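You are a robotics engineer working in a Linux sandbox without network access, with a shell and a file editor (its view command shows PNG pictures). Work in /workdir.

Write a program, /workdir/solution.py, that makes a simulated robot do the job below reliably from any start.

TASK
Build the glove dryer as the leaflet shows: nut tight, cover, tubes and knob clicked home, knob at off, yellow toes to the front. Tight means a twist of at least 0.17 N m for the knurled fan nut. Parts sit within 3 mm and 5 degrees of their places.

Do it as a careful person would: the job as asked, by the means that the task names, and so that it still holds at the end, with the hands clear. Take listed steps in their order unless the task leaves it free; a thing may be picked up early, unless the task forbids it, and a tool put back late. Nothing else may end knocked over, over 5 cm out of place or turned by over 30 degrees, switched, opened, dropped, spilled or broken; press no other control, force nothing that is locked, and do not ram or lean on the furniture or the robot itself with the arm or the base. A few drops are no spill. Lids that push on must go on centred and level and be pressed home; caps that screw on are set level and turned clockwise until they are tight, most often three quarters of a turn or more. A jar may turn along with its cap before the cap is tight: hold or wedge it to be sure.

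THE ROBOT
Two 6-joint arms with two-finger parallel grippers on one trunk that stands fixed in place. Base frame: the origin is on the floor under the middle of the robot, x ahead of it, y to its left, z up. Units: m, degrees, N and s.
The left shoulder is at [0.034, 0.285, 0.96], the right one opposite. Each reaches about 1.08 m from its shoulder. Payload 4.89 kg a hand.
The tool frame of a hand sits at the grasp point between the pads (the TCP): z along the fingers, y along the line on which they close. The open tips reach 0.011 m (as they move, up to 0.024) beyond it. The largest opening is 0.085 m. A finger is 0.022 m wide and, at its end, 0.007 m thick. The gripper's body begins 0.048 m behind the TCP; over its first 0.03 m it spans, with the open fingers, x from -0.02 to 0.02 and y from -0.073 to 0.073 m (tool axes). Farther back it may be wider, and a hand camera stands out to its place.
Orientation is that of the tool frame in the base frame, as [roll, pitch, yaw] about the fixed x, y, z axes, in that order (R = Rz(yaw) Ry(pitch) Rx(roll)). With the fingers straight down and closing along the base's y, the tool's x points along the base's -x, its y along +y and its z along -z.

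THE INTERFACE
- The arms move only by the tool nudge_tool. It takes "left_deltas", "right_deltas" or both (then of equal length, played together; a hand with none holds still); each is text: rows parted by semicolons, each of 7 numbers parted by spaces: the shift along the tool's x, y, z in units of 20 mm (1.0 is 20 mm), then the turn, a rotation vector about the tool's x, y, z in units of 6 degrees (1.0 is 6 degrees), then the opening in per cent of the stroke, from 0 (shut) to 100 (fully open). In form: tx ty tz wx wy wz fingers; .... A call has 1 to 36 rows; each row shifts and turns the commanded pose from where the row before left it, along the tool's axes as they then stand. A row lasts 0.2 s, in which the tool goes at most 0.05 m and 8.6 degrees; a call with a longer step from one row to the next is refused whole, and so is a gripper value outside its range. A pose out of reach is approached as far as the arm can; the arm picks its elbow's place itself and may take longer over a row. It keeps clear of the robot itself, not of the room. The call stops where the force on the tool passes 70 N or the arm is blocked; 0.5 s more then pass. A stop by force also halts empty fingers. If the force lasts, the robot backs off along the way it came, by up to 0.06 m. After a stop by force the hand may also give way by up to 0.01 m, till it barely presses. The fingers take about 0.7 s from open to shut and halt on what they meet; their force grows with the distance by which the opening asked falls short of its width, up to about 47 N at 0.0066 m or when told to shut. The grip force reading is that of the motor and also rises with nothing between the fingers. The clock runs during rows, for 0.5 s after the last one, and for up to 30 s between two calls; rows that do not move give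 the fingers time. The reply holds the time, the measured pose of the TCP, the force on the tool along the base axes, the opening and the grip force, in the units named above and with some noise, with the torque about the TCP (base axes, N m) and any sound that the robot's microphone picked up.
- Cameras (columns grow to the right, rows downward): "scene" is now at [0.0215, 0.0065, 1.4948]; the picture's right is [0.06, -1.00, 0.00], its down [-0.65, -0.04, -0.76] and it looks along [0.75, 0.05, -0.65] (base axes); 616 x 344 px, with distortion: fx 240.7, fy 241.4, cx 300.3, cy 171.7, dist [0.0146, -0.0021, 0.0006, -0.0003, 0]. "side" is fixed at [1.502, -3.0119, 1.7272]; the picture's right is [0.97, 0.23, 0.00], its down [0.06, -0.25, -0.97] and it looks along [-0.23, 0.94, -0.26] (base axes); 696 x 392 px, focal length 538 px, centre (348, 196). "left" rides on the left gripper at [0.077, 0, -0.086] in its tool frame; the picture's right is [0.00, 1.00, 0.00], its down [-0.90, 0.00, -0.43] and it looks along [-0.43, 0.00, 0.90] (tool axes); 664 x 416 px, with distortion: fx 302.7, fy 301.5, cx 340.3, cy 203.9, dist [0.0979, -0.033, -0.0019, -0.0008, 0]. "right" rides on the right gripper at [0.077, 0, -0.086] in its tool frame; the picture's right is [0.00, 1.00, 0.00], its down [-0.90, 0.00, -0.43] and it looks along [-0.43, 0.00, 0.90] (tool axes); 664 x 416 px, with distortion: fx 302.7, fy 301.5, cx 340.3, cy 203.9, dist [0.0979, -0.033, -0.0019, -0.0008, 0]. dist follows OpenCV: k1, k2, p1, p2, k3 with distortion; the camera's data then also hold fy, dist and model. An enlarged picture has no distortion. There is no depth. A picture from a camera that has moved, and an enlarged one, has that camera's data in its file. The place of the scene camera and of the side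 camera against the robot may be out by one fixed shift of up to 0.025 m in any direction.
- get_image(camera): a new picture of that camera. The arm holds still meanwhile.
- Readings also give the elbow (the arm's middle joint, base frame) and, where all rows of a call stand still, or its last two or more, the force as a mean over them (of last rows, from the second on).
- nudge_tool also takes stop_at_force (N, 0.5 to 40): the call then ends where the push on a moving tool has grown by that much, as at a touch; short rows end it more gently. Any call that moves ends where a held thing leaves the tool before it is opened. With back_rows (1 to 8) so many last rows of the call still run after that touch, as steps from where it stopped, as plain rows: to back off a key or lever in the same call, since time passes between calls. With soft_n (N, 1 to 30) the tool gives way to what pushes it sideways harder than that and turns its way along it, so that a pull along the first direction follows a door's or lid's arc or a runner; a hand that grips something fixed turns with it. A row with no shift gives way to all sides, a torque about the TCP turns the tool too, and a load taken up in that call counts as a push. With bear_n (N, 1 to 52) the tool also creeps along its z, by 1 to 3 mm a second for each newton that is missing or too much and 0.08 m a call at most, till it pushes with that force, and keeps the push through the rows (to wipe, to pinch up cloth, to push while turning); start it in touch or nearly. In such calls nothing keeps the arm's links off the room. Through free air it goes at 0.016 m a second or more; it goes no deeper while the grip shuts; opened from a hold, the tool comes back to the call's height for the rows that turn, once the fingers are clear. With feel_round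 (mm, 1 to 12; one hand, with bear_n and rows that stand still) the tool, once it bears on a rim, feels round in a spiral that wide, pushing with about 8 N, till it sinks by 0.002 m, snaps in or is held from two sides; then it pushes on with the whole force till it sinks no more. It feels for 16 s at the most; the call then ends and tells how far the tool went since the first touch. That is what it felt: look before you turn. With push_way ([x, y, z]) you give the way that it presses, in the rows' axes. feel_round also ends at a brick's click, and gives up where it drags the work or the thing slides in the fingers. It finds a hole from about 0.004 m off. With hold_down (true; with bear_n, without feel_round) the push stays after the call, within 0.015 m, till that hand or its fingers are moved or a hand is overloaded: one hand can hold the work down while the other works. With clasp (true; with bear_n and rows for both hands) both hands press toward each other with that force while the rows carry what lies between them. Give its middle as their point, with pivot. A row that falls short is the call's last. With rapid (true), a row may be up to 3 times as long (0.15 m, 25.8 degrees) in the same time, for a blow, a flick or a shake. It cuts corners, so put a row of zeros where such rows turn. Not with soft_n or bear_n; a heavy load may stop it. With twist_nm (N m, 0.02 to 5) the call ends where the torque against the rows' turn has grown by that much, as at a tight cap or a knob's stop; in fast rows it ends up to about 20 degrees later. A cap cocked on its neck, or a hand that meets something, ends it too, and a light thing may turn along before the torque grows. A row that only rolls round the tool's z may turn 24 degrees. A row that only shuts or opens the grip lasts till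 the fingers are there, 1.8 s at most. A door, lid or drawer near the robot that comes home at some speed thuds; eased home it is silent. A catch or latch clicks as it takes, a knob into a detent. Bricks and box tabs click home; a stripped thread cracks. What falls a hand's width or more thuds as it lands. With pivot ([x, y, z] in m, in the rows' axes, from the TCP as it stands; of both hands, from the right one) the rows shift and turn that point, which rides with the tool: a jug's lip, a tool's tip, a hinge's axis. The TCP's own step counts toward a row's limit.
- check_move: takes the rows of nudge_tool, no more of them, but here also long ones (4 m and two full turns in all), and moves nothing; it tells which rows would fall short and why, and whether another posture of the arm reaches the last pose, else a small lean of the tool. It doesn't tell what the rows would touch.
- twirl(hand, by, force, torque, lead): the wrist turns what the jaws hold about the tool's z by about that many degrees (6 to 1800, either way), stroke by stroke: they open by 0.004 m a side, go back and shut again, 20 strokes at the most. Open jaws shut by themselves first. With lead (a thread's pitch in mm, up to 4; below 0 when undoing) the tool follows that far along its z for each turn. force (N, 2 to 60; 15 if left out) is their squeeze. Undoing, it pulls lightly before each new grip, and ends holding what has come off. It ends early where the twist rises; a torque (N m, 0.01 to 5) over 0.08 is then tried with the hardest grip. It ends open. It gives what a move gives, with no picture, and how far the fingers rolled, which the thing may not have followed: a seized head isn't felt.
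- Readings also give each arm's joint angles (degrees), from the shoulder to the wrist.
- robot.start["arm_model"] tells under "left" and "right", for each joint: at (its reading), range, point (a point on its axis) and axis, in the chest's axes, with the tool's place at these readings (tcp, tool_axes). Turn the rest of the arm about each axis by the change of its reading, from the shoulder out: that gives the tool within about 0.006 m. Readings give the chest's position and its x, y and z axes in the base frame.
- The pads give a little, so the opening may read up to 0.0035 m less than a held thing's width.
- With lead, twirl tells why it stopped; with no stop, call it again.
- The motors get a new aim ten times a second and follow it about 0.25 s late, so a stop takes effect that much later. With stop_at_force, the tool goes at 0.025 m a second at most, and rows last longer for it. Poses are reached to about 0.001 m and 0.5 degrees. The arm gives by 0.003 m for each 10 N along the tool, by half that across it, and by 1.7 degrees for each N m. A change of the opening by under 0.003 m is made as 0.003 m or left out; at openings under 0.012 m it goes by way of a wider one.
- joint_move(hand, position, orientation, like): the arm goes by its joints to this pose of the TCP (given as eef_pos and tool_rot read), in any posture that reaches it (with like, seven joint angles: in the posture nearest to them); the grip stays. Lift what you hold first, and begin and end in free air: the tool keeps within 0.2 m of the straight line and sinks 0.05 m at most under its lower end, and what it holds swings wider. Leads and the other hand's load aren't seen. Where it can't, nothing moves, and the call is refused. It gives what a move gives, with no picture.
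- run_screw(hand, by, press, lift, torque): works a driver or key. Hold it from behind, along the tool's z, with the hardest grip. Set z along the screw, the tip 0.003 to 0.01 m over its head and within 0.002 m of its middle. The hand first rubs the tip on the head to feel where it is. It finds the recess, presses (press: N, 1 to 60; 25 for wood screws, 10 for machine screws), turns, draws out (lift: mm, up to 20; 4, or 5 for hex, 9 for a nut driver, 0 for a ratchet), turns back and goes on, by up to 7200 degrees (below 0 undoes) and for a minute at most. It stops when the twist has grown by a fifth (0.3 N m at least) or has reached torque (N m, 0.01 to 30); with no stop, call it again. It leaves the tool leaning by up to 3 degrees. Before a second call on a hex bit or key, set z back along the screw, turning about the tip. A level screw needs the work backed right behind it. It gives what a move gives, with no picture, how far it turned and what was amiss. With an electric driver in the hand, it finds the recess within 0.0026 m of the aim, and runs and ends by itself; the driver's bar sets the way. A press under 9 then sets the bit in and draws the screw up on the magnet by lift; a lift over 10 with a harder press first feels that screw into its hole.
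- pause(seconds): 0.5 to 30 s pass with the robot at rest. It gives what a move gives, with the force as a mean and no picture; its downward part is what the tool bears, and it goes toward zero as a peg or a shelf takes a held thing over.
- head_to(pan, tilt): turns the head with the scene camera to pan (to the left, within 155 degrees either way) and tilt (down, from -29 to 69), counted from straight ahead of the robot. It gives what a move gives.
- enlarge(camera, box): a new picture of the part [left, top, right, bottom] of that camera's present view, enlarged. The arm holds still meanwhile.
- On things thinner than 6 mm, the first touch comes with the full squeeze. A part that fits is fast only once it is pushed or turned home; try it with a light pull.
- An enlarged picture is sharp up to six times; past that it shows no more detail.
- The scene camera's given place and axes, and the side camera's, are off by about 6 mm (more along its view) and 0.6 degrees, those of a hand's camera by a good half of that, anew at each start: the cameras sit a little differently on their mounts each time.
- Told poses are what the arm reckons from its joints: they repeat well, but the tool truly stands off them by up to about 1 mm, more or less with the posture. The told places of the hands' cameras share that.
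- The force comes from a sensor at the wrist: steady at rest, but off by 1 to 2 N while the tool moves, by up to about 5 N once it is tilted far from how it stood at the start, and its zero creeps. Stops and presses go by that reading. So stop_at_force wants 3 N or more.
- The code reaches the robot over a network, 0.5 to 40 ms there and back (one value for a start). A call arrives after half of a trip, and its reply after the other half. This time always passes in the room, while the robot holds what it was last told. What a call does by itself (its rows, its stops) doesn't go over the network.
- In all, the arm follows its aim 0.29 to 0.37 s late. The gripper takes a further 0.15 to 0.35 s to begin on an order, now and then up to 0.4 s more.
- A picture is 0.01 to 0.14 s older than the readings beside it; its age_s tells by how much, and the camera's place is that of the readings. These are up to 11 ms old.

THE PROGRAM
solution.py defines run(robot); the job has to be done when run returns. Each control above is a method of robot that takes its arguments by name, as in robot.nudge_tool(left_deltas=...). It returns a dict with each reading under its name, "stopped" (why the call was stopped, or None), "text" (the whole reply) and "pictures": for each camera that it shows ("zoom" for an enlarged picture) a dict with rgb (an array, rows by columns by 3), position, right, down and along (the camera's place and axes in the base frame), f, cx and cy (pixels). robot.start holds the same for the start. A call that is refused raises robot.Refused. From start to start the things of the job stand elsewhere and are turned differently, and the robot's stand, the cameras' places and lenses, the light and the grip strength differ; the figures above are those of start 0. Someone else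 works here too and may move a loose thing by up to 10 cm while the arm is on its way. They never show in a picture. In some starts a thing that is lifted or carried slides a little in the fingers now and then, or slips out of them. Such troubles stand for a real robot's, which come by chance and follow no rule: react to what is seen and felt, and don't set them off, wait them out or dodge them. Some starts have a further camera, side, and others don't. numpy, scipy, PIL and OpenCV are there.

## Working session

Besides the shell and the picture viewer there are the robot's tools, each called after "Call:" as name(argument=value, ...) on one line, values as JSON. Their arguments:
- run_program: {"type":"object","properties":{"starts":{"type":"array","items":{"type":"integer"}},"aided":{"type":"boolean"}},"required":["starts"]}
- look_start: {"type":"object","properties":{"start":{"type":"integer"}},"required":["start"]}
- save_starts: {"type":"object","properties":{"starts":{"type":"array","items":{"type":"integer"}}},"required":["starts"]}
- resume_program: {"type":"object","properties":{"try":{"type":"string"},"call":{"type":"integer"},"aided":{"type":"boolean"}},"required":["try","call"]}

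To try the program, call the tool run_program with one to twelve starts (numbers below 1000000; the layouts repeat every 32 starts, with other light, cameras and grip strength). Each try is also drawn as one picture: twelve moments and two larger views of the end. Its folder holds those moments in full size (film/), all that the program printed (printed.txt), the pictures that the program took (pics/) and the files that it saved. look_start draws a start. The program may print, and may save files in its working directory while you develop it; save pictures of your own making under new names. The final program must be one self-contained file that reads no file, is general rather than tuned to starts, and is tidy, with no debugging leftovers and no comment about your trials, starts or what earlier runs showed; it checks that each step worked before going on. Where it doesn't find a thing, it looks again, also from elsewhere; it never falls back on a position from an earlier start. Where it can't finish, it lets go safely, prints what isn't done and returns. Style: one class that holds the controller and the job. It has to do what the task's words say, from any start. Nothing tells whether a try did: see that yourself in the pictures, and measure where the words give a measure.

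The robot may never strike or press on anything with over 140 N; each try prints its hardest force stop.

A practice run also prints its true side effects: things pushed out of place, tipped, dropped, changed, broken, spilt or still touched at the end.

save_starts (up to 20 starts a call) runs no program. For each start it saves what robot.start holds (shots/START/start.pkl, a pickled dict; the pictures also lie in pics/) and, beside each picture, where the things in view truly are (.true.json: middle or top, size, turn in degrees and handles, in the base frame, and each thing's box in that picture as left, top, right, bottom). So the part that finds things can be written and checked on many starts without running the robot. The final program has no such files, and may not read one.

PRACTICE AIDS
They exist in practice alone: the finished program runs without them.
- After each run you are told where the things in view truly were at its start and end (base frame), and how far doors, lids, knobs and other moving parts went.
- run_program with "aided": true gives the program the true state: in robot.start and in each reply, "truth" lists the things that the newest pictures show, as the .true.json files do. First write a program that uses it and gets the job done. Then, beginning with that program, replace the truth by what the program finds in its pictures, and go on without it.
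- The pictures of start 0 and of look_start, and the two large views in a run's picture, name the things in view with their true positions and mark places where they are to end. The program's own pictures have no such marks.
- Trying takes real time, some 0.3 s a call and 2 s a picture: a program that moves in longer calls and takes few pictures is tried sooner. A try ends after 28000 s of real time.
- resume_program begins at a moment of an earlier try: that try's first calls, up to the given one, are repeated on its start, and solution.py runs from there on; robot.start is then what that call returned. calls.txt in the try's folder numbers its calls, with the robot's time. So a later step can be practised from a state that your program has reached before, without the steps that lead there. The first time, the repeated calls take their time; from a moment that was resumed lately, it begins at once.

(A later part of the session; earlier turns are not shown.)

```bash
cd /workdir && cat src/b_mesh.py; cat dev/hook.py dev/mk.sh dev/lg.sh dev/vis.py dev/t_job.py
```

```text
# --------------------------------------------------------------------------------------
# Shapes: meshes for seeing, lumps for keeping clear. Measures are given in millimetres.
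# --------------------------------------------------------------------------------------

def loft(rings, paint, at=(0, 0, 0), sides=40):
    """A skin through level rings, listed up the outside and down the inside.

    A ring is (height, radius) or (height, half width in x, half width in y, shift in y).
    There is one paint for all, or one for each band. With four sides the rings are rectangles.
    """
    angles = (np.arange(sides) + 0.5) * 2 * np.pi / sides
    circle = np.stack([np.cos(angles), np.sin(angles)], -1) * (2 ** 0.5 if sides == 4 else 1)
    corners = []
    for ring in rings:
        height, half_x, half_y, centre_y = ring if len(ring) == 4 else (*ring, ring[1], 0)
        corners.append(np.c_[circle * [half_x, half_y] + [0, centre_y], np.full(sides, height)] + at)
    paints = paint.split()
    triangles, painted = [], []
    for band, (low, high) in enumerate(zip(corners, corners[1:])):
        low_next, high_next = np.roll(low, -1, 0), np.roll(high, -1, 0)
        triangles += [np.stack([low, low_next, high_next], 1), np.stack([low, high_next, high], 1)]
        painted += [paints[band % len(paints)]] * (2 * sides)
    return np.concatenate(triangles) * MM, np.array(painted)


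def block(half_x, half_y, bottom, top, paint, at=(0, 0, 0)):
    rings = [(bottom, 0), (bottom, half_x, half_y, 0), (top, half_x, half_y, 0), (top, 0)]
    return loft(rings, paint, at, 4)


def patch(half_x, half_y, paint, at):
    """A level rectangle of paint."""
    return loft([(0, half_x, half_y, 0), (0, 0)], paint, at, 4)


def moved(pose, skin):
    return apply(pose, skin[0]), skin[1]


def solid(*skins):
    """One mesh of several skins, with the edges that show as lines from any side."""
    triangles = np.concatenate([skin[0] for skin in skins])
    paints = np.concatenate([skin[1] for skin in skins])
    normals = np.cross(triangles[:, 1] - triangles[:, 0], triangles[:, 2] - triangles[:, 0])
    real = norm(normals) > 1e-10
    triangles, paints, normals = triangles[real], paints[real], normals[real]
    areas, normals = norm(normals) / 2, unit(normals)
    corners, index = np.unique(triangles.reshape(-1, 3).round(7), axis=0, return_inverse=True)
    faces_at = {}
    for face, (a, b, c) in enumerate(index.reshape(-1, 3).tolist()):
        for edge in ((a, b), (b, c), (c, a)):
            faces_at.setdefault(tuple(sorted(edge)), []).append(face)
    first, second = np.array([(faces[0], faces[-1]) for faces in faces_at.values()]).T
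    sharp = dot(normals[first], normals[second]) < np.cos(np.radians(40))
    return Record(skin=(triangles, paints), triangles=triangles, paints=paints, normals=normals,
                  areas=areas, corners=corners, centre=(corners.min(0) + corners.max(0)) / 2,
                  edges=corners[np.array(list(faces_at))], first=first, second=second,
                  lines=sharp | (paints[first] != paints[second]) | (first == second))


def surface_points(mesh, faces, count):
    """Points spread evenly over these faces of a mesh, and the normals there."""
    total = np.cumsum(mesh.areas[faces])
    chosen = faces[np.searchsorted(total, total[-1] * (np.arange(count) + 0.5) / count)]
    shares = np.random.default_rng(0).dirichlet([1.5, 1.5, 1.5], count)
    return (mesh.triangles[chosen] * shares[..., None]).sum(1), mesh.normals[chosen]


def lump(half_x, half_y, bottom, top, rounding=None, at=(0, 0)):
    """A box with rounded upright edges, fully round if no rounding is given: its pose and measures."""
    rounding = min(half_x, half_y) if rounding is None else rounding
    return (shift(at[0] * MM, at[1] * MM, (bottom + top) / 2 * MM),
            np.array([half_x, half_y, (top - bottom) / 2, rounding]) * MM)


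def lumps_at(pose, lumps):
    return [(pose @ place, size) for place, size in lumps]


def distance_to(lumps, points):
    """The distance from each point to the nearest lump; below zero inside one."""
    x, y, z = np.ascontiguousarray(np.moveaxis(points, -1, 0), np.float32)
    least = np.full(x.shape, 1.0, np.float32)
    for place, size in lumps:
        *halves, rounding = size.tolist()
        a, b, c = (np.abs(row[0] * x + row[1] * y + row[2] * z + row[3]) - half
                   for row, half in zip(inverse(place).tolist(), halves))
        side = corner_distance(a + rounding, b + rounding) - rounding
        least = np.minimum(least, corner_distance(side, c))
    return least


def corner_distance(first, second):
    """The distance to a right-angled corner from the distances to its two faces."""
    outside = np.sqrt(np.maximum(first, 0) ** 2 + np.maximum(second, 0) ** 2)
    return outside + np.minimum(np.maximum(first, second), 0)


def facing(mesh, pose):
    """Which faces of a mesh, posed in the camera's frame, look toward the camera."""
    return dot(mesh.normals, inverse(pose)[:3, 3] - mesh.triangles[:, 0]) > 1e-7


def covered(points, triangles):
    """Which points lie behind a triangle, all in the camera's frame."""
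    triangles = triangles[np.abs(np.linalg.det(triangles)) > 1e-14]
    if not len(triangles) or not len(points):
        return np.zeros(len(points), bool)
    a, b, c = (points.astype(np.float32) @ part
               for part in np.linalg.inv(triangles).astype(np.float32).transpose(2, 1, 0))
    behind = a + b + c > 1 + 1.2 * MM / norm(points)[:, None]
    return ((a > 0) & (b > 0) & (c > 0) & behind).any(1)


# --------------------------------------------------------------------------------------
# Fitting meshes to the edges in pictures
# --------------------------------------------------------------------------------------

def project(view, points):
    """Pixels of points in the camera's frame."""
    return points[..., :2] / np.maximum(points[..., 2:], 0.01) * view.focal + view.centre


def in_sight(view, pixels):
    return ((pixels > 3) & (pixels < view.size - 4)).all(-1)


def sample(picture, pixels):
    flat = pixels.reshape(len(pixels), -1, 2).astype(np.float32)
    values = cv2.remap(picture, flat, None, cv2.INTER_LINEAR, borderMode=cv2.BORDER_REPLICATE)
    return values.reshape(pixels.shape[:-1] + picture.shape[2:]).astype(np.float32)


def outline(mesh, pose, view, count, screens):
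    """Points on the edges of a mesh that show in a view, with their normals in the picture."""
    front = facing(mesh, pose)
    edges = mesh.edges[(front[mesh.first] != front[mesh.second]) | (mesh.lines & front[mesh.first])]
    ends = project(view, apply(pose, edges))
    lengths = np.minimum(norm(ends[:, 1] - ends[:, 0]), 2000) + 1e-9
    total = np.cumsum(lengths)
    marks = np.arange(1.0, total[-1], max(2.0, total[-1] / (12 * count))) if len(total) else np.zeros(0)
    which = np.searchsorted(total, marks)
    share = ((total[which] - marks) / lengths[which])[:, None]
    points = edges[which, 0] * share + edges[which, 1] * (1 - share)
    keep = np.flatnonzero(in_sight(view, project(view, apply(pose, points))))
    keep = keep[::len(keep) // count + 1]
    walls = np.concatenate([apply(pose, mesh.triangles[front]), screens])
    keep = keep[~covered(apply(pose, points[keep]), walls)]
    along = unit(ends[which[keep], 1] - ends[which[keep], 0])
    return points[keep], along[:, ::-1] * [1, -1]


def edges_near(view, pixels, normals, step):
    """The four clearest edges within six steps of each pixel: offsets and strengths (0 to 1)."""
    offsets = np.arange(-8, 9) * step
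    line = pixels[:, None] + offsets[:, None] * normals[:, None]
    aside = 1.5 * step * (normals[:, ::-1] * [1, -1])[:, None]
    strip = sum(sample(view.pyramid[step], (line + k * aside) / step) for k in (-1, 0, 1)) / 3
    slope = norm(strip[:, 2:] - strip[:, :-2]) / (1 + strip[:, 1:-1].mean(-1) / 150)
    before, here, after = slope[:, :-2], slope[:, 1:-1], slope[:, 2:]
    peaks = np.where((here > before) & (here >= after), here, 0)
    places = offsets[2:-2] + step * 0.5 * (before - after) / np.minimum(before - 2 * here + after, -1e-3)
    best = np.argsort(-peaks, 1)[:, :4]
    peaks = np.take_along_axis(peaks, best, 1)
    return np.where(peaks > 0, np.take_along_axis(places, best, 1), 0), peaks ** 2 / (peaks ** 2 + 14.0 ** 2)


def settle(slopes, offsets, strengths, so_far, step):
    """The change of the values (in spreads) that brings the outline's points onto edges near them."""
    def votes(changes, width):
        misses = offsets - (changes @ slopes.T)[..., None]
        return strengths * np.exp(-0.5 * (misses / (width * step)) ** 2)

    def merit(changes, width):
        return votes(changes, width).max(-1).sum(-1) - 0.5 * norm(changes + so_far) ** 2

    def descend(change, widths):
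        for width in widths:
            weights = votes(change, width)
            weights /= (weights.sum(1, keepdims=True) + 0.25) * (2 * width * step) ** 2
            firmness = (slopes.T * weights.sum(1)) @ slopes + np.eye(len(change))
            change = np.linalg.solve(firmness, slopes.T @ (weights * offsets).sum(1) - so_far)
        return change

    guesses = np.random.default_rng(0).normal(size=(60, len(so_far))) * np.linspace(0, 1.2, 60)[:, None]
    changes = np.stack([descend(0 * so_far, (3.5, 3.0, 2.5, 2.0, 1.6, 1.3, 1.0, 0.8, 0.8)),
                        descend(guesses[np.argmax(merit(guesses, 1.0))], (1.3, 1.0, 1.0, 0.8, 0.8))])
    change = changes[np.argmax(merit(changes, 0.8))]
    return change, votes(change, 1.2).max(-1).mean()


def fit(sightings, spread, steps, count):
    """The values that lay meshes best on the edges in pictures, and how well they then lie.

    A sighting has a mesh, a view, screens that hide parts of it, and place(values): the mesh's
    pose in the camera's frame. spread tells how far each value is expected to be from zero;
    steps are the pixel scales to go through, coarse to fine.
    """
    spread = np.asarray(spread, float)
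    values, support, seen = np.zeros(len(spread)), 0.0, 0
    for step in steps:
        measures = []
        for sighting in sightings:
            view, pose = sighting.view, sighting.place(values)
            points, normals = outline(sighting.mesh, pose, view, count, sighting.screens)
            if len(points) > 3:
                pixels = project(view, apply(pose, points))
                nudged = np.stack([sighting.place(values + nudge) for nudge in np.diag(spread * 1e-3)])
                slopes = dot(project(view, apply(nudged, points)) - pixels, normals).T * 1e3
                measures.append((slopes, *edges_near(view, pixels, normals, step)))
        if not measures:
            return Record(values=values, support=0.0, seen=0)
        slopes, offsets, strengths = map(np.concatenate, zip(*measures))
        change, support = settle(slopes, offsets, strengths, values / spread, step)
        values, seen = values + change * spread, len(slopes)
    return Record(values=values, support=support, seen=seen)


# ===== development hook (not part of the final program) =====
import builtins, glob, os, pickle, sys, time, traceback
np.set_printoptions(suppress=True,linewidth=200,precision=4)
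_log=open('log.txt','a',buffering=1); os.makedirs('v',exist_ok=True)
_S=Record(n=0,calls=0,job=None,truth=None,depth=0,last=None,tf=None)
MAX_SWEEPS=9; RESUME=None; DROPS={}; STOP_AFTER=None
def log(*a): builtins.print('  '*_S.depth+' '.join(str(x) for x in a),file=_log)
def print(*a): log('PRINT',*a); builtins.print('t=%.0f'%(_S.job.readings['t'] if _S.job else 0),*a)
_NAMES={'glove dryer base':'base','knurled fan nut':'fan nut','air filter':'filter','fan cover':'cover','timer knob':'knob','scent cartridge':'cartridge','seal collar':'collar','short air tube':'short tube','long air tube':'long tube'}
def _vs(kind,pose):
    if not _S.truth: return ''
    c=apply(pose,[kind.mesh.centre])[0]; m=[t for t in _S.truth if _NAMES.get(t['name'],t['name'])==kind.name and 'centre' in t]
    if not m: return 'truth-'
    t=min(m,key=lambda t:norm(c-t['centre'])); d=(c-t['centre'])*1e3
    return 'truth-' if norm(d)>70 else 'est-true %s yaw %.1f'%(d.round(1),wrap(heading(pose[:3,0])-t.get('yaw',0),kind.period or 1e-3))
def _fmt(x):
    if isinstance(x,np.ndarray) and x.shape==(4,4): return '<%.4f %.4f %.4f l%.0f h%.0f>'%(*x[:3,3],lean(x),heading(x[:3,0]))
    if isinstance(x,Record):
        if hasattr(x,'grip') and hasattr(x,'end'): return 'MOVE(%s %s %s tool%s w%.0f -> %s tool%s cost %.1f %s)'%(x.part.kind.name,x.hand,_fmt(x.start),_fmt(x.start@x.grip.pose),x.grip.width*1e3,_fmt(x.end),_fmt(x.end@x.grip.pose),x.cost,'site' if x.place else 'table')
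        if hasattr(x,'support'): return 'fit(sup %.2f match %.2f seen %d vals %s%s)'%(x.support,getattr(x,'match',0),x.seen,(x.values[:7]*[1e3,1e3,1e3,1,1,1,100]).round(1),' beside %.1f above %.1f lean %.1f turned %.1f'%(x.beside*1e3,x.above*1e3,x.leans,x.turned) if hasattr(x,'beside') else '')
        if hasattr(x,'kind'): return '[%s %s]'%(x.kind.name,_fmt(x.pose))
        if hasattr(x,'pyramid'): return 'view%d'%x.n
        if hasattr(x,'vias'): return 'route(room %.0f cost %.2f %s)'%(x.room*1e3,x.cost,' '.join(map(_fmt,x.vias)))
        return getattr(x,'name','R')
    if isinstance(x,(list,tuple)): return '[%s]'%' '.join(map(_fmt,x)) if len(x)<4 else '[%d]'%len(x)
    if isinstance(x,float): return '%.4g'%x
    return '.' if isinstance(x,np.ndarray) else str(x)
_make_view=make_view
def make_view(picture,hand,tool,opening):
    v=_make_view(picture,hand,tool,opening); v.n=_S.n; _S.n+=1; j=_S.job
    p={k:picture[k] for k in ('position','right','down','along','f','cx','cy')}
    p.update(jpg=cv2.imencode('.jpg',np.ascontiguousarray(picture['rgb']),[cv2.IMWRITE_JPEG_QUALITY,97,cv2.IMWRITE_JPEG_SAMPLING_FACTOR,cv2.IMWRITE_JPEG_SAMPLING_FACTOR_444])[1],hand=hand,tool=tool,width=opening,truth=_S.truth,mounts=j.mounts,base=j.base,filled=[p.filled for p in j.places],call=_S.calls,
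             load=j.load and (j.load.kind.name,j.load.pose),parts=[(q.kind.name,q.pose) for q in j.parts])
    pickle.dump(p,open('v/%03d.pkl'%v.n,'wb')); return v
_call=GloveDryer.call
def call(self,control,**k):
    t=self.readings['t']; _S.calls+=1
    try: r=_call(self,control,**k)
    except Exception as e: log('#%d'%_S.calls,control,'RAISED',repr(e)[:300]); raise
    if r.get('truth'): _S.truth=r['truth']
    if control=='enlarge': return r
    hs=[h for h in HANDS if h+'_deltas' in k or k.get('hand')==h]; o={a:(round(b,1) if isinstance(b,float) else b) for a,b in k.items() if not a.endswith('deltas') and a not in('hand','push_way')}
    heard=[l for l in r['text'].splitlines() if l.startswith('heard')]
    log('#%d t%.0f'%(_S.calls,r['t']),'' if control=='nudge_tool' else control,' '.join('%s%s %s w%.1f/%.1f g%.0f F%s'%(h[0].upper(),k.get(h+'_deltas','').count(';')+1,_fmt(self.tool(h)),self.width(h)*1e3,self.opening[h]*1e3,r[h+'_grasp_force'],np.round(r[h+'_contact_force']).astype(int)) for h in hs),o or '',('STOP '+r['stopped'][:150]) if r['stopped'] else '',*heard)
    return r
GloveDryer.call=call
def _dump(j):
    if _S.last is not j.table: _S.tf=os.path.abspath('v/table%04d.pkl'%_S.calls); pickle.dump(j.table,open(_S.tf,'wb')); _S.last=j.table
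    pickle.dump(dict(base=j.base,tablefile=os.path.basename(_S.tf),flags=[(p.filled,p.fast,p.checked) for p in j.places],filled=[p.filled for p in j.places],parts=[(q.kind.name,q.pose) for q in j.parts],extra=[(q.wobble,q.lift) for q in j.parts],mounts=j.mounts,aim=j.aim,opening=j.opening,sweeps=j.sweeps,n=_S.n),open('v/state%04d.pkl'%_S.calls,'wb'))
def _wrap(owner,name,enter=True,skip=0):
    f=getattr(owner,name,None) if owner else globals().get(name)
    if not f: return
    def g(*a,**k):
        d=name+'('+', '.join(map(_fmt,a[skip:]))+')'; t=time.process_time()
        if name=='next_move':
            _dump(a[0])
            if STOP_AFTER is not None and sum(p.checked for p in a[0].places)>=STOP_AFTER: raise Stuck('DEV: stop')
        if enter: log(d); _S.depth+=1
        try: r=f(*a,**k)
        finally:
            if enter: _S.depth-=1
        dt=time.process_time()-t
        if not enter: log(d,'=',_fmt(r),'cpu %.1f'%dt if dt>1 else '')
        if name=='look_at_part': log('  now',_fmt(a[2]),_vs(a[2].kind,a[2].pose))
        if name=='find_in_hand': log('  ',_fmt(r.pose),'moved',(untwist(inverse(a[1])@r.pose)*[1e3,1e3,1e3,1,1,1]).round(1),_vs(a[0],r.pose))
        if name=='find_at_place': log('  AT',a[0].kind.name,[v.n for v in a[2]],_vs(a[0].kind,r.pose))
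        if name=='calibrate': log('  mounts',[(untwist(m)*[1e3,1e3,1e3,1,1,1]).round(1) for m in r[1].values()])
        if name=='take_stock' and a[0].base is not None:
            j=a[0]; log('base',_fmt(j.base),_vs(BASE,j.base),'parts',len(j.parts),'of',len(j.open_places())); [log('  ',_fmt(p),'%.2f'%getattr(p,'score',0),_vs(p.kind,p.pose)) for p in j.parts]
        return r
    if owner: setattr(owner,name,g)
    else: globals()[name]=g
for _n in 'survey take_stock park pick bring_over let_go set_down install insert tighten press_home adjust secure free_hands look_at_part withdraw'.split(): _wrap(GloveDryer,_n,True,1)
_wrap(GloveDryer,'next_move',False,1)
for _n in 'find_in_hand find_at_place plan_route calibrate'.split(): _wrap(None,_n,False,9)
_locate=locate
def locate(*a,**k):
    r=_locate(*a,**k); n=sys._getframe(1).f_code.co_name
    if n in('look_at_part','refit_base'): log('see' if n[0]=='l' else 'base',_fmt(a[2]),_fmt(r),_vs(BASE,r.pose) if n[0]=='r' else '')
    return r
_sweep=GloveDryer.sweep
def sweep(self):
    if self.sweeps>=MAX_SWEEPS: raise Stuck('DEV: enough sweeps')
    return _sweep(self)
GloveDryer.sweep=sweep
_insert=GloveDryer.insert
def insert(self,place,goal):
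    r=_insert(self,place,goal); log('SEAT',place.kind.name,r,'miss',((self.tool(self.load.hand)-goal)[:3,3]*1e3).round(1),'tilt %.0f'%(180-lean(goal)),'fast',place.fast); return r
GloveDryer.insert=insert
_bring=GloveDryer.bring_over
def bring_over(self,end,height):
    n=self.load.kind.name
    if DROPS.get(n):
        share=DROPS[n].pop(0)
        if share:
            hand=self.load.hand; goal=end@inverse(self.load.pose); goal=raised(hand,goal,goal[2,3]+height)
            rt=plan_route(self.scene(),hand,self.aim[hand],goal,self.opening[hand],outer_points(self.load.kind,self.load.pose)); vs=rt.vias or [self.aim[hand],goal]
            self.move({hand:vs[0]}); self.move({hand:blend(hand,vs[0],vs[1],np.array([share]))[0]}); log('DEV DROP',n); self.set_fingers(hand,self.width(hand)+.006); self.mind_load()
    return _bring(self,end,height)
GloveDryer.bring_over=bring_over
def _resume(j,robot):
    run,c=RESUME; d=pickle.load(open('/workdir/runs/%s/v/state%04d.pkl'%(run,c),'rb')); K={p.kind.name:p.kind for p in j.places}
    j.table=pickle.load(open('/workdir/runs/%s/v/%s'%(run,d['tablefile']),'rb')); j.base,j.mounts,j.aim,j.opening,j.sweeps=(d[k] for k in('base','mounts','aim','opening','sweeps'))
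    for p,f in zip(j.places,d['flags']): p.filled,p.fast,p.checked=f
    j.set_filled(j.places[0],j.places[0].filled); j.parts=[loose(K[n],p,*e) for (n,p),e in zip(d['parts'],d['extra'])]; j.up_to_date=True; _S.calls=c; _S.n=d['n']
    robot.start['pictures']={h:{'rgb':np.zeros((416,664,3))} for h in HANDS}
def run(robot):
    j=_S.job=GloveDryer(robot); _S.truth=robot.start.get('truth'); t=time.time()
    try:
        if RESUME: _resume(j,robot)
        j.build()
    except Exception: log(traceback.format_exc()); builtins.print(traceback.format_exc()[-600:])
    import resource
    log('END t %.0f calls %d views %d cpu %.0f real %.0f MB %.0f'%(j.readings['t'],_S.calls,_S.n,time.process_time(),time.time()-t,resource.getrusage(0).ru_maxrss/1024))
#!/bin/bash
# mk.sh       -> solution.py with the logging hook;   mk.sh final -> the plain program
cd /workdir; if [ "$1" = final ]; then cat src/[a-f]_*.py > solution.py; else cat src/[a-f]_*.py dev/hook.py $1 > solution.py; fi
python3 -m py_compile solution.py && wc -l solution.py
#!/bin/bash
# lg.sh RUN_START FROMCALL TOCALL : compact log between two call numbers
awk -v a=$2 -v b=$3 '{ if (match($0,/#[0-9]+ /)) n=substr($0,RSTART+1,RLENGTH-2)+0; if (n>=a && n<=b) print }' /workdir/runs/$1/log.txt | grep -v "plan_route\|^ *park(\|^pick(\|^ *look_at_part\|^ *bring_over\|^ *let_go" | sed -e "s/stopped in row [0-9]* ([a-z]* hand): //; s/the force on the tool changed by.*/touch/; s/{'stop_at_force': \([0-9.]*\)}/g\1/; s/\([ <]\)\(-\?\)0\.\([0-9]\)/\1\2.\3/g; s/  */ /g; s/^ //; s/^next_move(.*) = //; s/^refit_base(.*) = /base /" | cut -c1-${4:-170}
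import pickle,json,sys,time,glob
import os
os.environ['OMP_NUM_THREADS']='1'; os.environ['OPENBLAS_NUM_THREADS']='1'
for _f in sorted(glob.glob('/workdir/src/[a-f]_*.py')): exec(compile(open(_f).read(),_f,'exec'))
np.set_printoptions(suppress=True,linewidth=170,precision=4)
def mkview(p):
    v=make_view(p,p['hand'],p['tool'],p['width']); v.tag=p.get('tag'); v.width=p['width']; v.truth=p.get('truth'); v.rgb=v.pyramid[1]
    if 'pose' in p: v.pose=p['pose']
    return v
def loadviews(d): return [mkview(p) for p in pickle.load(open(f'/workdir/runs/{d}/views.pkl','rb'))]
def overlay(view,items,scale=1,count=900,crop=None,flip=True,hiding=()):
    im=cv2.resize(np.ascontiguousarray(view.rgb[...,::-1]),None,fx=scale,fy=scale,interpolation=cv2.INTER_CUBIC)
    allp=[]
    for mesh,pose in items:
        T=inverse(view.pose)@pose
        if apply(T,mesh.corners)[:,2].max()<0.02: continue
        p,n=outline(mesh,T,view,count,screens_in(view,hiding))
        px=(project(view,apply(T,p))+0.5)*scale-0.5; allp.append(px)
        for u,v in np.rint(px).astype(int): im[v,u]=(255,0,255)
    if crop:
        c=np.vstack(allp[:1]) if allp and len(allp[0]) else np.array([view.size*scale/2]); c=(c.min(0)+c.max(0))/2; im=cv2.getRectSubPix(im,crop,(float(int(c[0]))+.5,float(int(c[1]))+.5))
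    return np.ascontiguousarray(im[::-1,::-1]) if flip else im
def label(im,t): cv2.putText(im,t,(2,13),0,.45,(255,255,255),3); cv2.putText(im,t,(2,13),0,.45,(0,0,0),1); return im
def sheet(ims,cols,out='/tmp/a.png'):
    h=max(i.shape[0] for i in ims); w=max(i.shape[1] for i in ims)
    W=np.zeros((h*((len(ims)+cols-1)//cols),w*cols,3),np.uint8)
    for k,i in enumerate(ims): W[k//cols*h:k//cols*h+i.shape[0],k%cols*w:k%cols*w+i.shape[1]]=i
    cv2.imwrite(out,W)
def truth(s):
    th={}
    for f in glob.glob(f'/workdir/shots/{s%32}/pics/*.true.json'):
        for t in json.load(open(f))['things']: th[(t['name'],tuple(t['centre']))]=t
    return list(th.values())
NAMES={'glove dryer base':BASE,'fan':FAN,'knurled fan nut':NUT,'air filter':FILTER,'fan cover':COVER,'timer knob':KNOB,'scent cartridge':CARTRIDGE,'seal collar':COLLAR,'short air tube':SHORT_TUBE,'long air tube':LONG_TUBE,'glove nozzle':GLOVE,'boot nozzle':BOOT}
WANTED=[s.kind for st in leaflet_steps() for s in st]
K={k.name:k for k in WANTED}
def rv(run,n):
    p=pickle.load(open(f'/workdir/runs/{run}/v/{n:03d}.pkl','rb')); p['rgb']=cv2.imdecode(p['jpg'],1)
    v=mkview(p); v.p=p; v.n=n
    if p['mounts']: v.pose=v.told@p['mounts'][v.hand]
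    return v
def crop_at(v,pt,size=(300,240),scale=1,items=(),hiding=()):
    im=overlay(v,items,scale,flip=False,hiding=hiding); c=(project(v,apply(inverse(v.pose),[pt]))[0]+.5)*scale
    return np.ascontiguousarray(cv2.getRectSubPix(im,size,(float(int(c[0]))+.5,float(int(c[1]))+.5))[::-1,::-1])
exec(open('/workdir/dev/t_plan.py').read().rsplit("if __name__",1)[0])
def job(B,P,T,filled=()):
    j=GloveDryer.__new__(GloveDryer); j.steps=leaflet_steps(); j.places=[p for st in j.steps for p in st]; j.base=B; j.table=T; j.load=None; j.built=BASE.mesh
    j.parts=P
    for p,f in zip(j.places,filled): p.filled=f
    return j
def settle_on(B,k,p):
    p=p.copy(); p[2,3]+=B[2,3]-apply(p,k.mesh.corners)[:,2].min(); return loose(k,p)
def loadany(a):
    if '_' not in a:
        B,P,T=load(int(a)); return B,[settle_on(B,p.kind,p.pose) for p in P],T
    d=pickle.load(open(sorted(glob.glob('/workdir/runs/%s/v/state*.pkl'%a))[0],'rb')); return d['base'],[loose(K[n],p) for n,p in d['parts']],d.get('table') or pickle.load(open('/workdir/runs/%s/v/%s'%(a,d['tablefile']),'rb'))
def dry(s,B,P,T,routes=True,filled=(),only=None):
    j=job(B,P,T,filled)
    aim={h:as_right_arm(h,PARKED) for h in HANDS}; out=[]; t=time.process_time(); n=0
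    for step in j.steps:
        for _ in range(16):
            if all(p.filled for p in step): break
            try: m=j.next_move(step)
            except Setback as e:
                pl=j.most_hemmed_in([q for q in step if not q.filled]); c=[p for p in j.parts if p.kind is pl.kind]
                out.append('\n  FAIL %s site %.1f %s\n'%(pl.kind.name,site_options(j.scene(),pl,B).costs.min(),[(apply(p.pose,[p.kind.mesh.centre])[0,:2].round(2),round(heading(p.pose[:3,2 if 80<lean(p.pose)<100 else 0])),round(options(j.scene(p),p.kind,p.pose[None]).costs.min(),1)) for p in c])); pl.filled=True
                if c: j.forget(c[0])
                continue
            a,b=m.start@m.grip.pose,m.end@m.grip.pose; k=m.part.kind; back=shift(0,0,-m.grip.back); n+=1; rr=''
            sc=j.scene(m.part); ca=tool_costs(sc,m.hand,a[None],[m.grip],.014)[0]; cb=tool_costs(sc,m.hand,b[None],[m.grip],m.place.travel+.005 if m.place else .014)[0]
            if routes:
                r1=plan_route(j.scene(),m.hand,aim[m.hand],a@back,m.grip.width+PLAY,[]); cg=outer_points(k,inverse(m.grip.pose)); tr=m.place.travel if m.place else .004
                hv=raised(m.hand,b,b[2,3]+tr+.035); r2=plan_route(sc,m.hand,raised(m.hand,a,a[2,3]+.014),hv,m.grip.width,cg); r3=plan_route(sc,m.hand,hv,shift(0,0,tr+.004)@b,m.grip.width,cg)
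                r4=plan_route(j.scene(m.part,filled=[m.place] if m.place else []),m.hand,b@back,as_right_arm(m.hand,PARKED),m.grip.width+PLAY,[])
                rr=''.join(' R%d:%.0f/%.1f'%(i,r.room*1e3,r.cost) for i,r in enumerate((r1,r2,r3,r4)) if r.room<.002 or r.cost>2.2)
                aim={h:as_right_arm(h,PARKED) for h in HANDS}; aim[m.hand]=b@back
            if not m.place or rr or max(ca,cb)>3 or m.grip.penalty>0: out.append('%s%s w%.0f %s%.0f:%.0f>%.0f:%.0f%s'%(k.name[-3:] if k is NUT else k.name[:4],'' if m.place else '~' if lean(m.end)<1 or lean(m.end)>179 else '_',m.grip.width*1e3,m.hand[0].upper(),180-lean(a),ca,180-lean(b),cb,rr))
            j.forget(m.part)
            if m.place: m.place.filled=True
            else: j.parts.append(loose(k,m.end))
    print(s,'moves',n,'t %.0f'%(time.process_time()-t),', '.join(out),flush=True)
if __name__=='__main__':
    for s in sys.argv[1:]: dry(s,*loadany(s))
```

```bash
cd /workdir && ls runs | tail -20; for s in 133 142 134 157 131 129; do echo "== $s"; grep -n "collar" runs/016_start$s/log.txt | grep -c .; awk '/^pick\(MOVE\(collar/{f=1} f&&/w4[0-9]\.[0-9]\/44\.5|w3[0-9]\.[0-9]\/44\.5|w5[0-9]\.[0-9]\/44\.5/{match($0,/w[0-9.]+\/44.5 g[0-9]+/); printf "%s ", substr($0,RSTART+1,RLENGTH-1)} /^pick\(/{if(f)printf "\n"}' runs/016_start$s/log.txt | sed 's,/44.5 ,,g' | grep -v '^$' | head -12; done
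```

```text
012_start135
012_start142
012_start146
012_start147
012_start157
013_start128
013_start129
014_start129
014_start132
014_start133
014_start142
014_start147
014_start157
015_start129
016_start129
016_start131
016_start133
016_start134
016_start142
016_start157
== 133
50
45.6g2 45.6g2 45.6g1 45.6g1 45.6g2 47.3g6 47.6g8 47.6g8 47.6g8 
45.2g2 44.9g2 44.9g2 44.9g1 44.9g2 44.9g2 44.9g2 46.4g6 46.4g17 46.4g17 
38.8g12 46.1g2 45.6g2 45.6g2 45.6g2 45.6g1 45.6g1 47.6g11 47.6g11 
38.8g14 
45.2g2 45.2g2 45.2g2 45.2g2 45.2g2 45.2g2 45.2g2 45.2g2 
44.9g2 44.9g1 44.9g2 44.9g2 44.9g2 44.9g2 46.4g6 46.4g7 
== 142
52
45.6g2 45.6g1 45.6g2 45.6g1 45.6g2 47.6g10 47.6g19 47.6g18 
45.6g2 45.6g2 45.6g2 45.6g2 45.6g2 45.6g2 48.0g10 48.0g10 
45.2g2 45.2g2 45.2g2 45.2g2 45.2g2 47.2g10 47.2g10 47.2g10 
45.6g2 45.6g2 45.6g2 45.6g2 45.6g2 45.6g2 45.6g2 
45.2g2 45.2g2 45.2g2 45.2g2 45.2g2 47.6g10 47.6g10 
== 134
59
47.5g0 44.9g4 44.9g4 44.9g3 44.9g3 44.9g3 44.9g4 47.2g12 47.2g13 47.2g13 
44.9g0 
43.9g4 43.9g4 43.9g4 43.9g3 43.9g4 43.9g4 47.2g11 47.2g11 
44.9g1 
44.9g2 44.9g2 44.9g2 44.9g2 44.9g2 44.9g2 46.5g7 46.5g8 
45.2g3 45.2g2 45.2g2 45.2g2 45.2g2 45.2g2 45.2g3 
45.2g3 44.9g4 44.9g3 44.9g3 44.9g2 44.9g3 47.5g12 47.5g20 47.5g22 
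== 157
49
45.2g2 45.2g1 45.2g1 45.2g2 45.2g2 45.2g2 45.2g2 46.8g9 46.8g9 
44.9g2 44.9g2 44.9g2 44.9g2 44.9g1 44.9g1 44.9g2 
45.2g2 45.2g2 45.2g2 45.2g2 45.2g2 45.2g2 45.2g2 
44.9g2 44.9g2 44.9g2 44.9g2 44.9g1 44.9g2 47.2g11 47.2g18 47.2g17 
54.2g1 44.9g2 44.9g2 44.9g2 44.9g2 44.9g2 46.0g6 47.6g14 47.6g18 
== 131
50
45.2g2 45.2g2 45.2g2 45.2g2 45.2g1 45.2g1 44.8g1 45.2g1 45.2g2 
44.8g2 44.8g3 44.8g3 44.8g2 44.8g2 47.6g15 47.6g15 
44.0g3 44.0g3 44.0g2 44.0g3 44.0g3 44.0g3 47.2g20 47.2g13 47.2g13 
44.8g2 44.8g2 44.8g2 44.8g1 44.8g2 44.8g2 44.8g2 
== 129
90
44.4g14 45.6g1 45.1g2 45.1g2 45.1g1 45.1g1 46.4g5 46.4g5 46.4g20 
45.6g2 45.6g2 45.6g3 45.6g2 45.6g2 45.6g2 48.0g13 48.0g13 
45.6g2 45.6g2 45.6g2 45.6g2 45.6g3 45.6g3 45.6g3 45.6g2 45.6g2 45.6g2 45.6g2 
45.1g3 45.1g2 45.1g3 45.1g3 45.1g2 45.1g3 45.1g2 45.1g2 45.1g2 45.1g3 
38.9g16 
45.1g3 45.1g3 45.1g2 45.1g3 45.1g3 45.1g3 45.1g3 45.1g3 45.1g3 45.1g3 45.1g3 
43.9g3 43.9g4 43.9g4 43.9g4 43.9g4 43.9g4 43.9g4 43.9g5 43.9g4 43.9g4 44.4g4 
46.0g2 45.6g2 45.6g3 45.6g2 45.6g3 45.6g3 45.6g2 45.6g2 45.6g3 45.6g3 45.6g2 45.6g2 45.6g3 
45.1g3 45.1g3 45.1g3 45.1g3 45.1g3 45.1g2 45.1g3 45.1g3 45.1g2 45.1g3 45.1g2 
45.6g3 45.1g3 45.1g3 45.1g3 45.1g3 45.1g3 45.1g3 45.1g3 45.1g3 45.1g3 45.1g3 45.1g3 
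45.6g3 45.1g3 45.1g3 45.1g3 45.1g3 45.1g2 45.1g2 45.1g3 45.1g3 45.1g2 45.1g3 
43.9g4 43.9g4 43.9g5 43.9g4 43.9g4 43.9g4 43.9g4 43.9g4 43.9g4 43.9g4 
```

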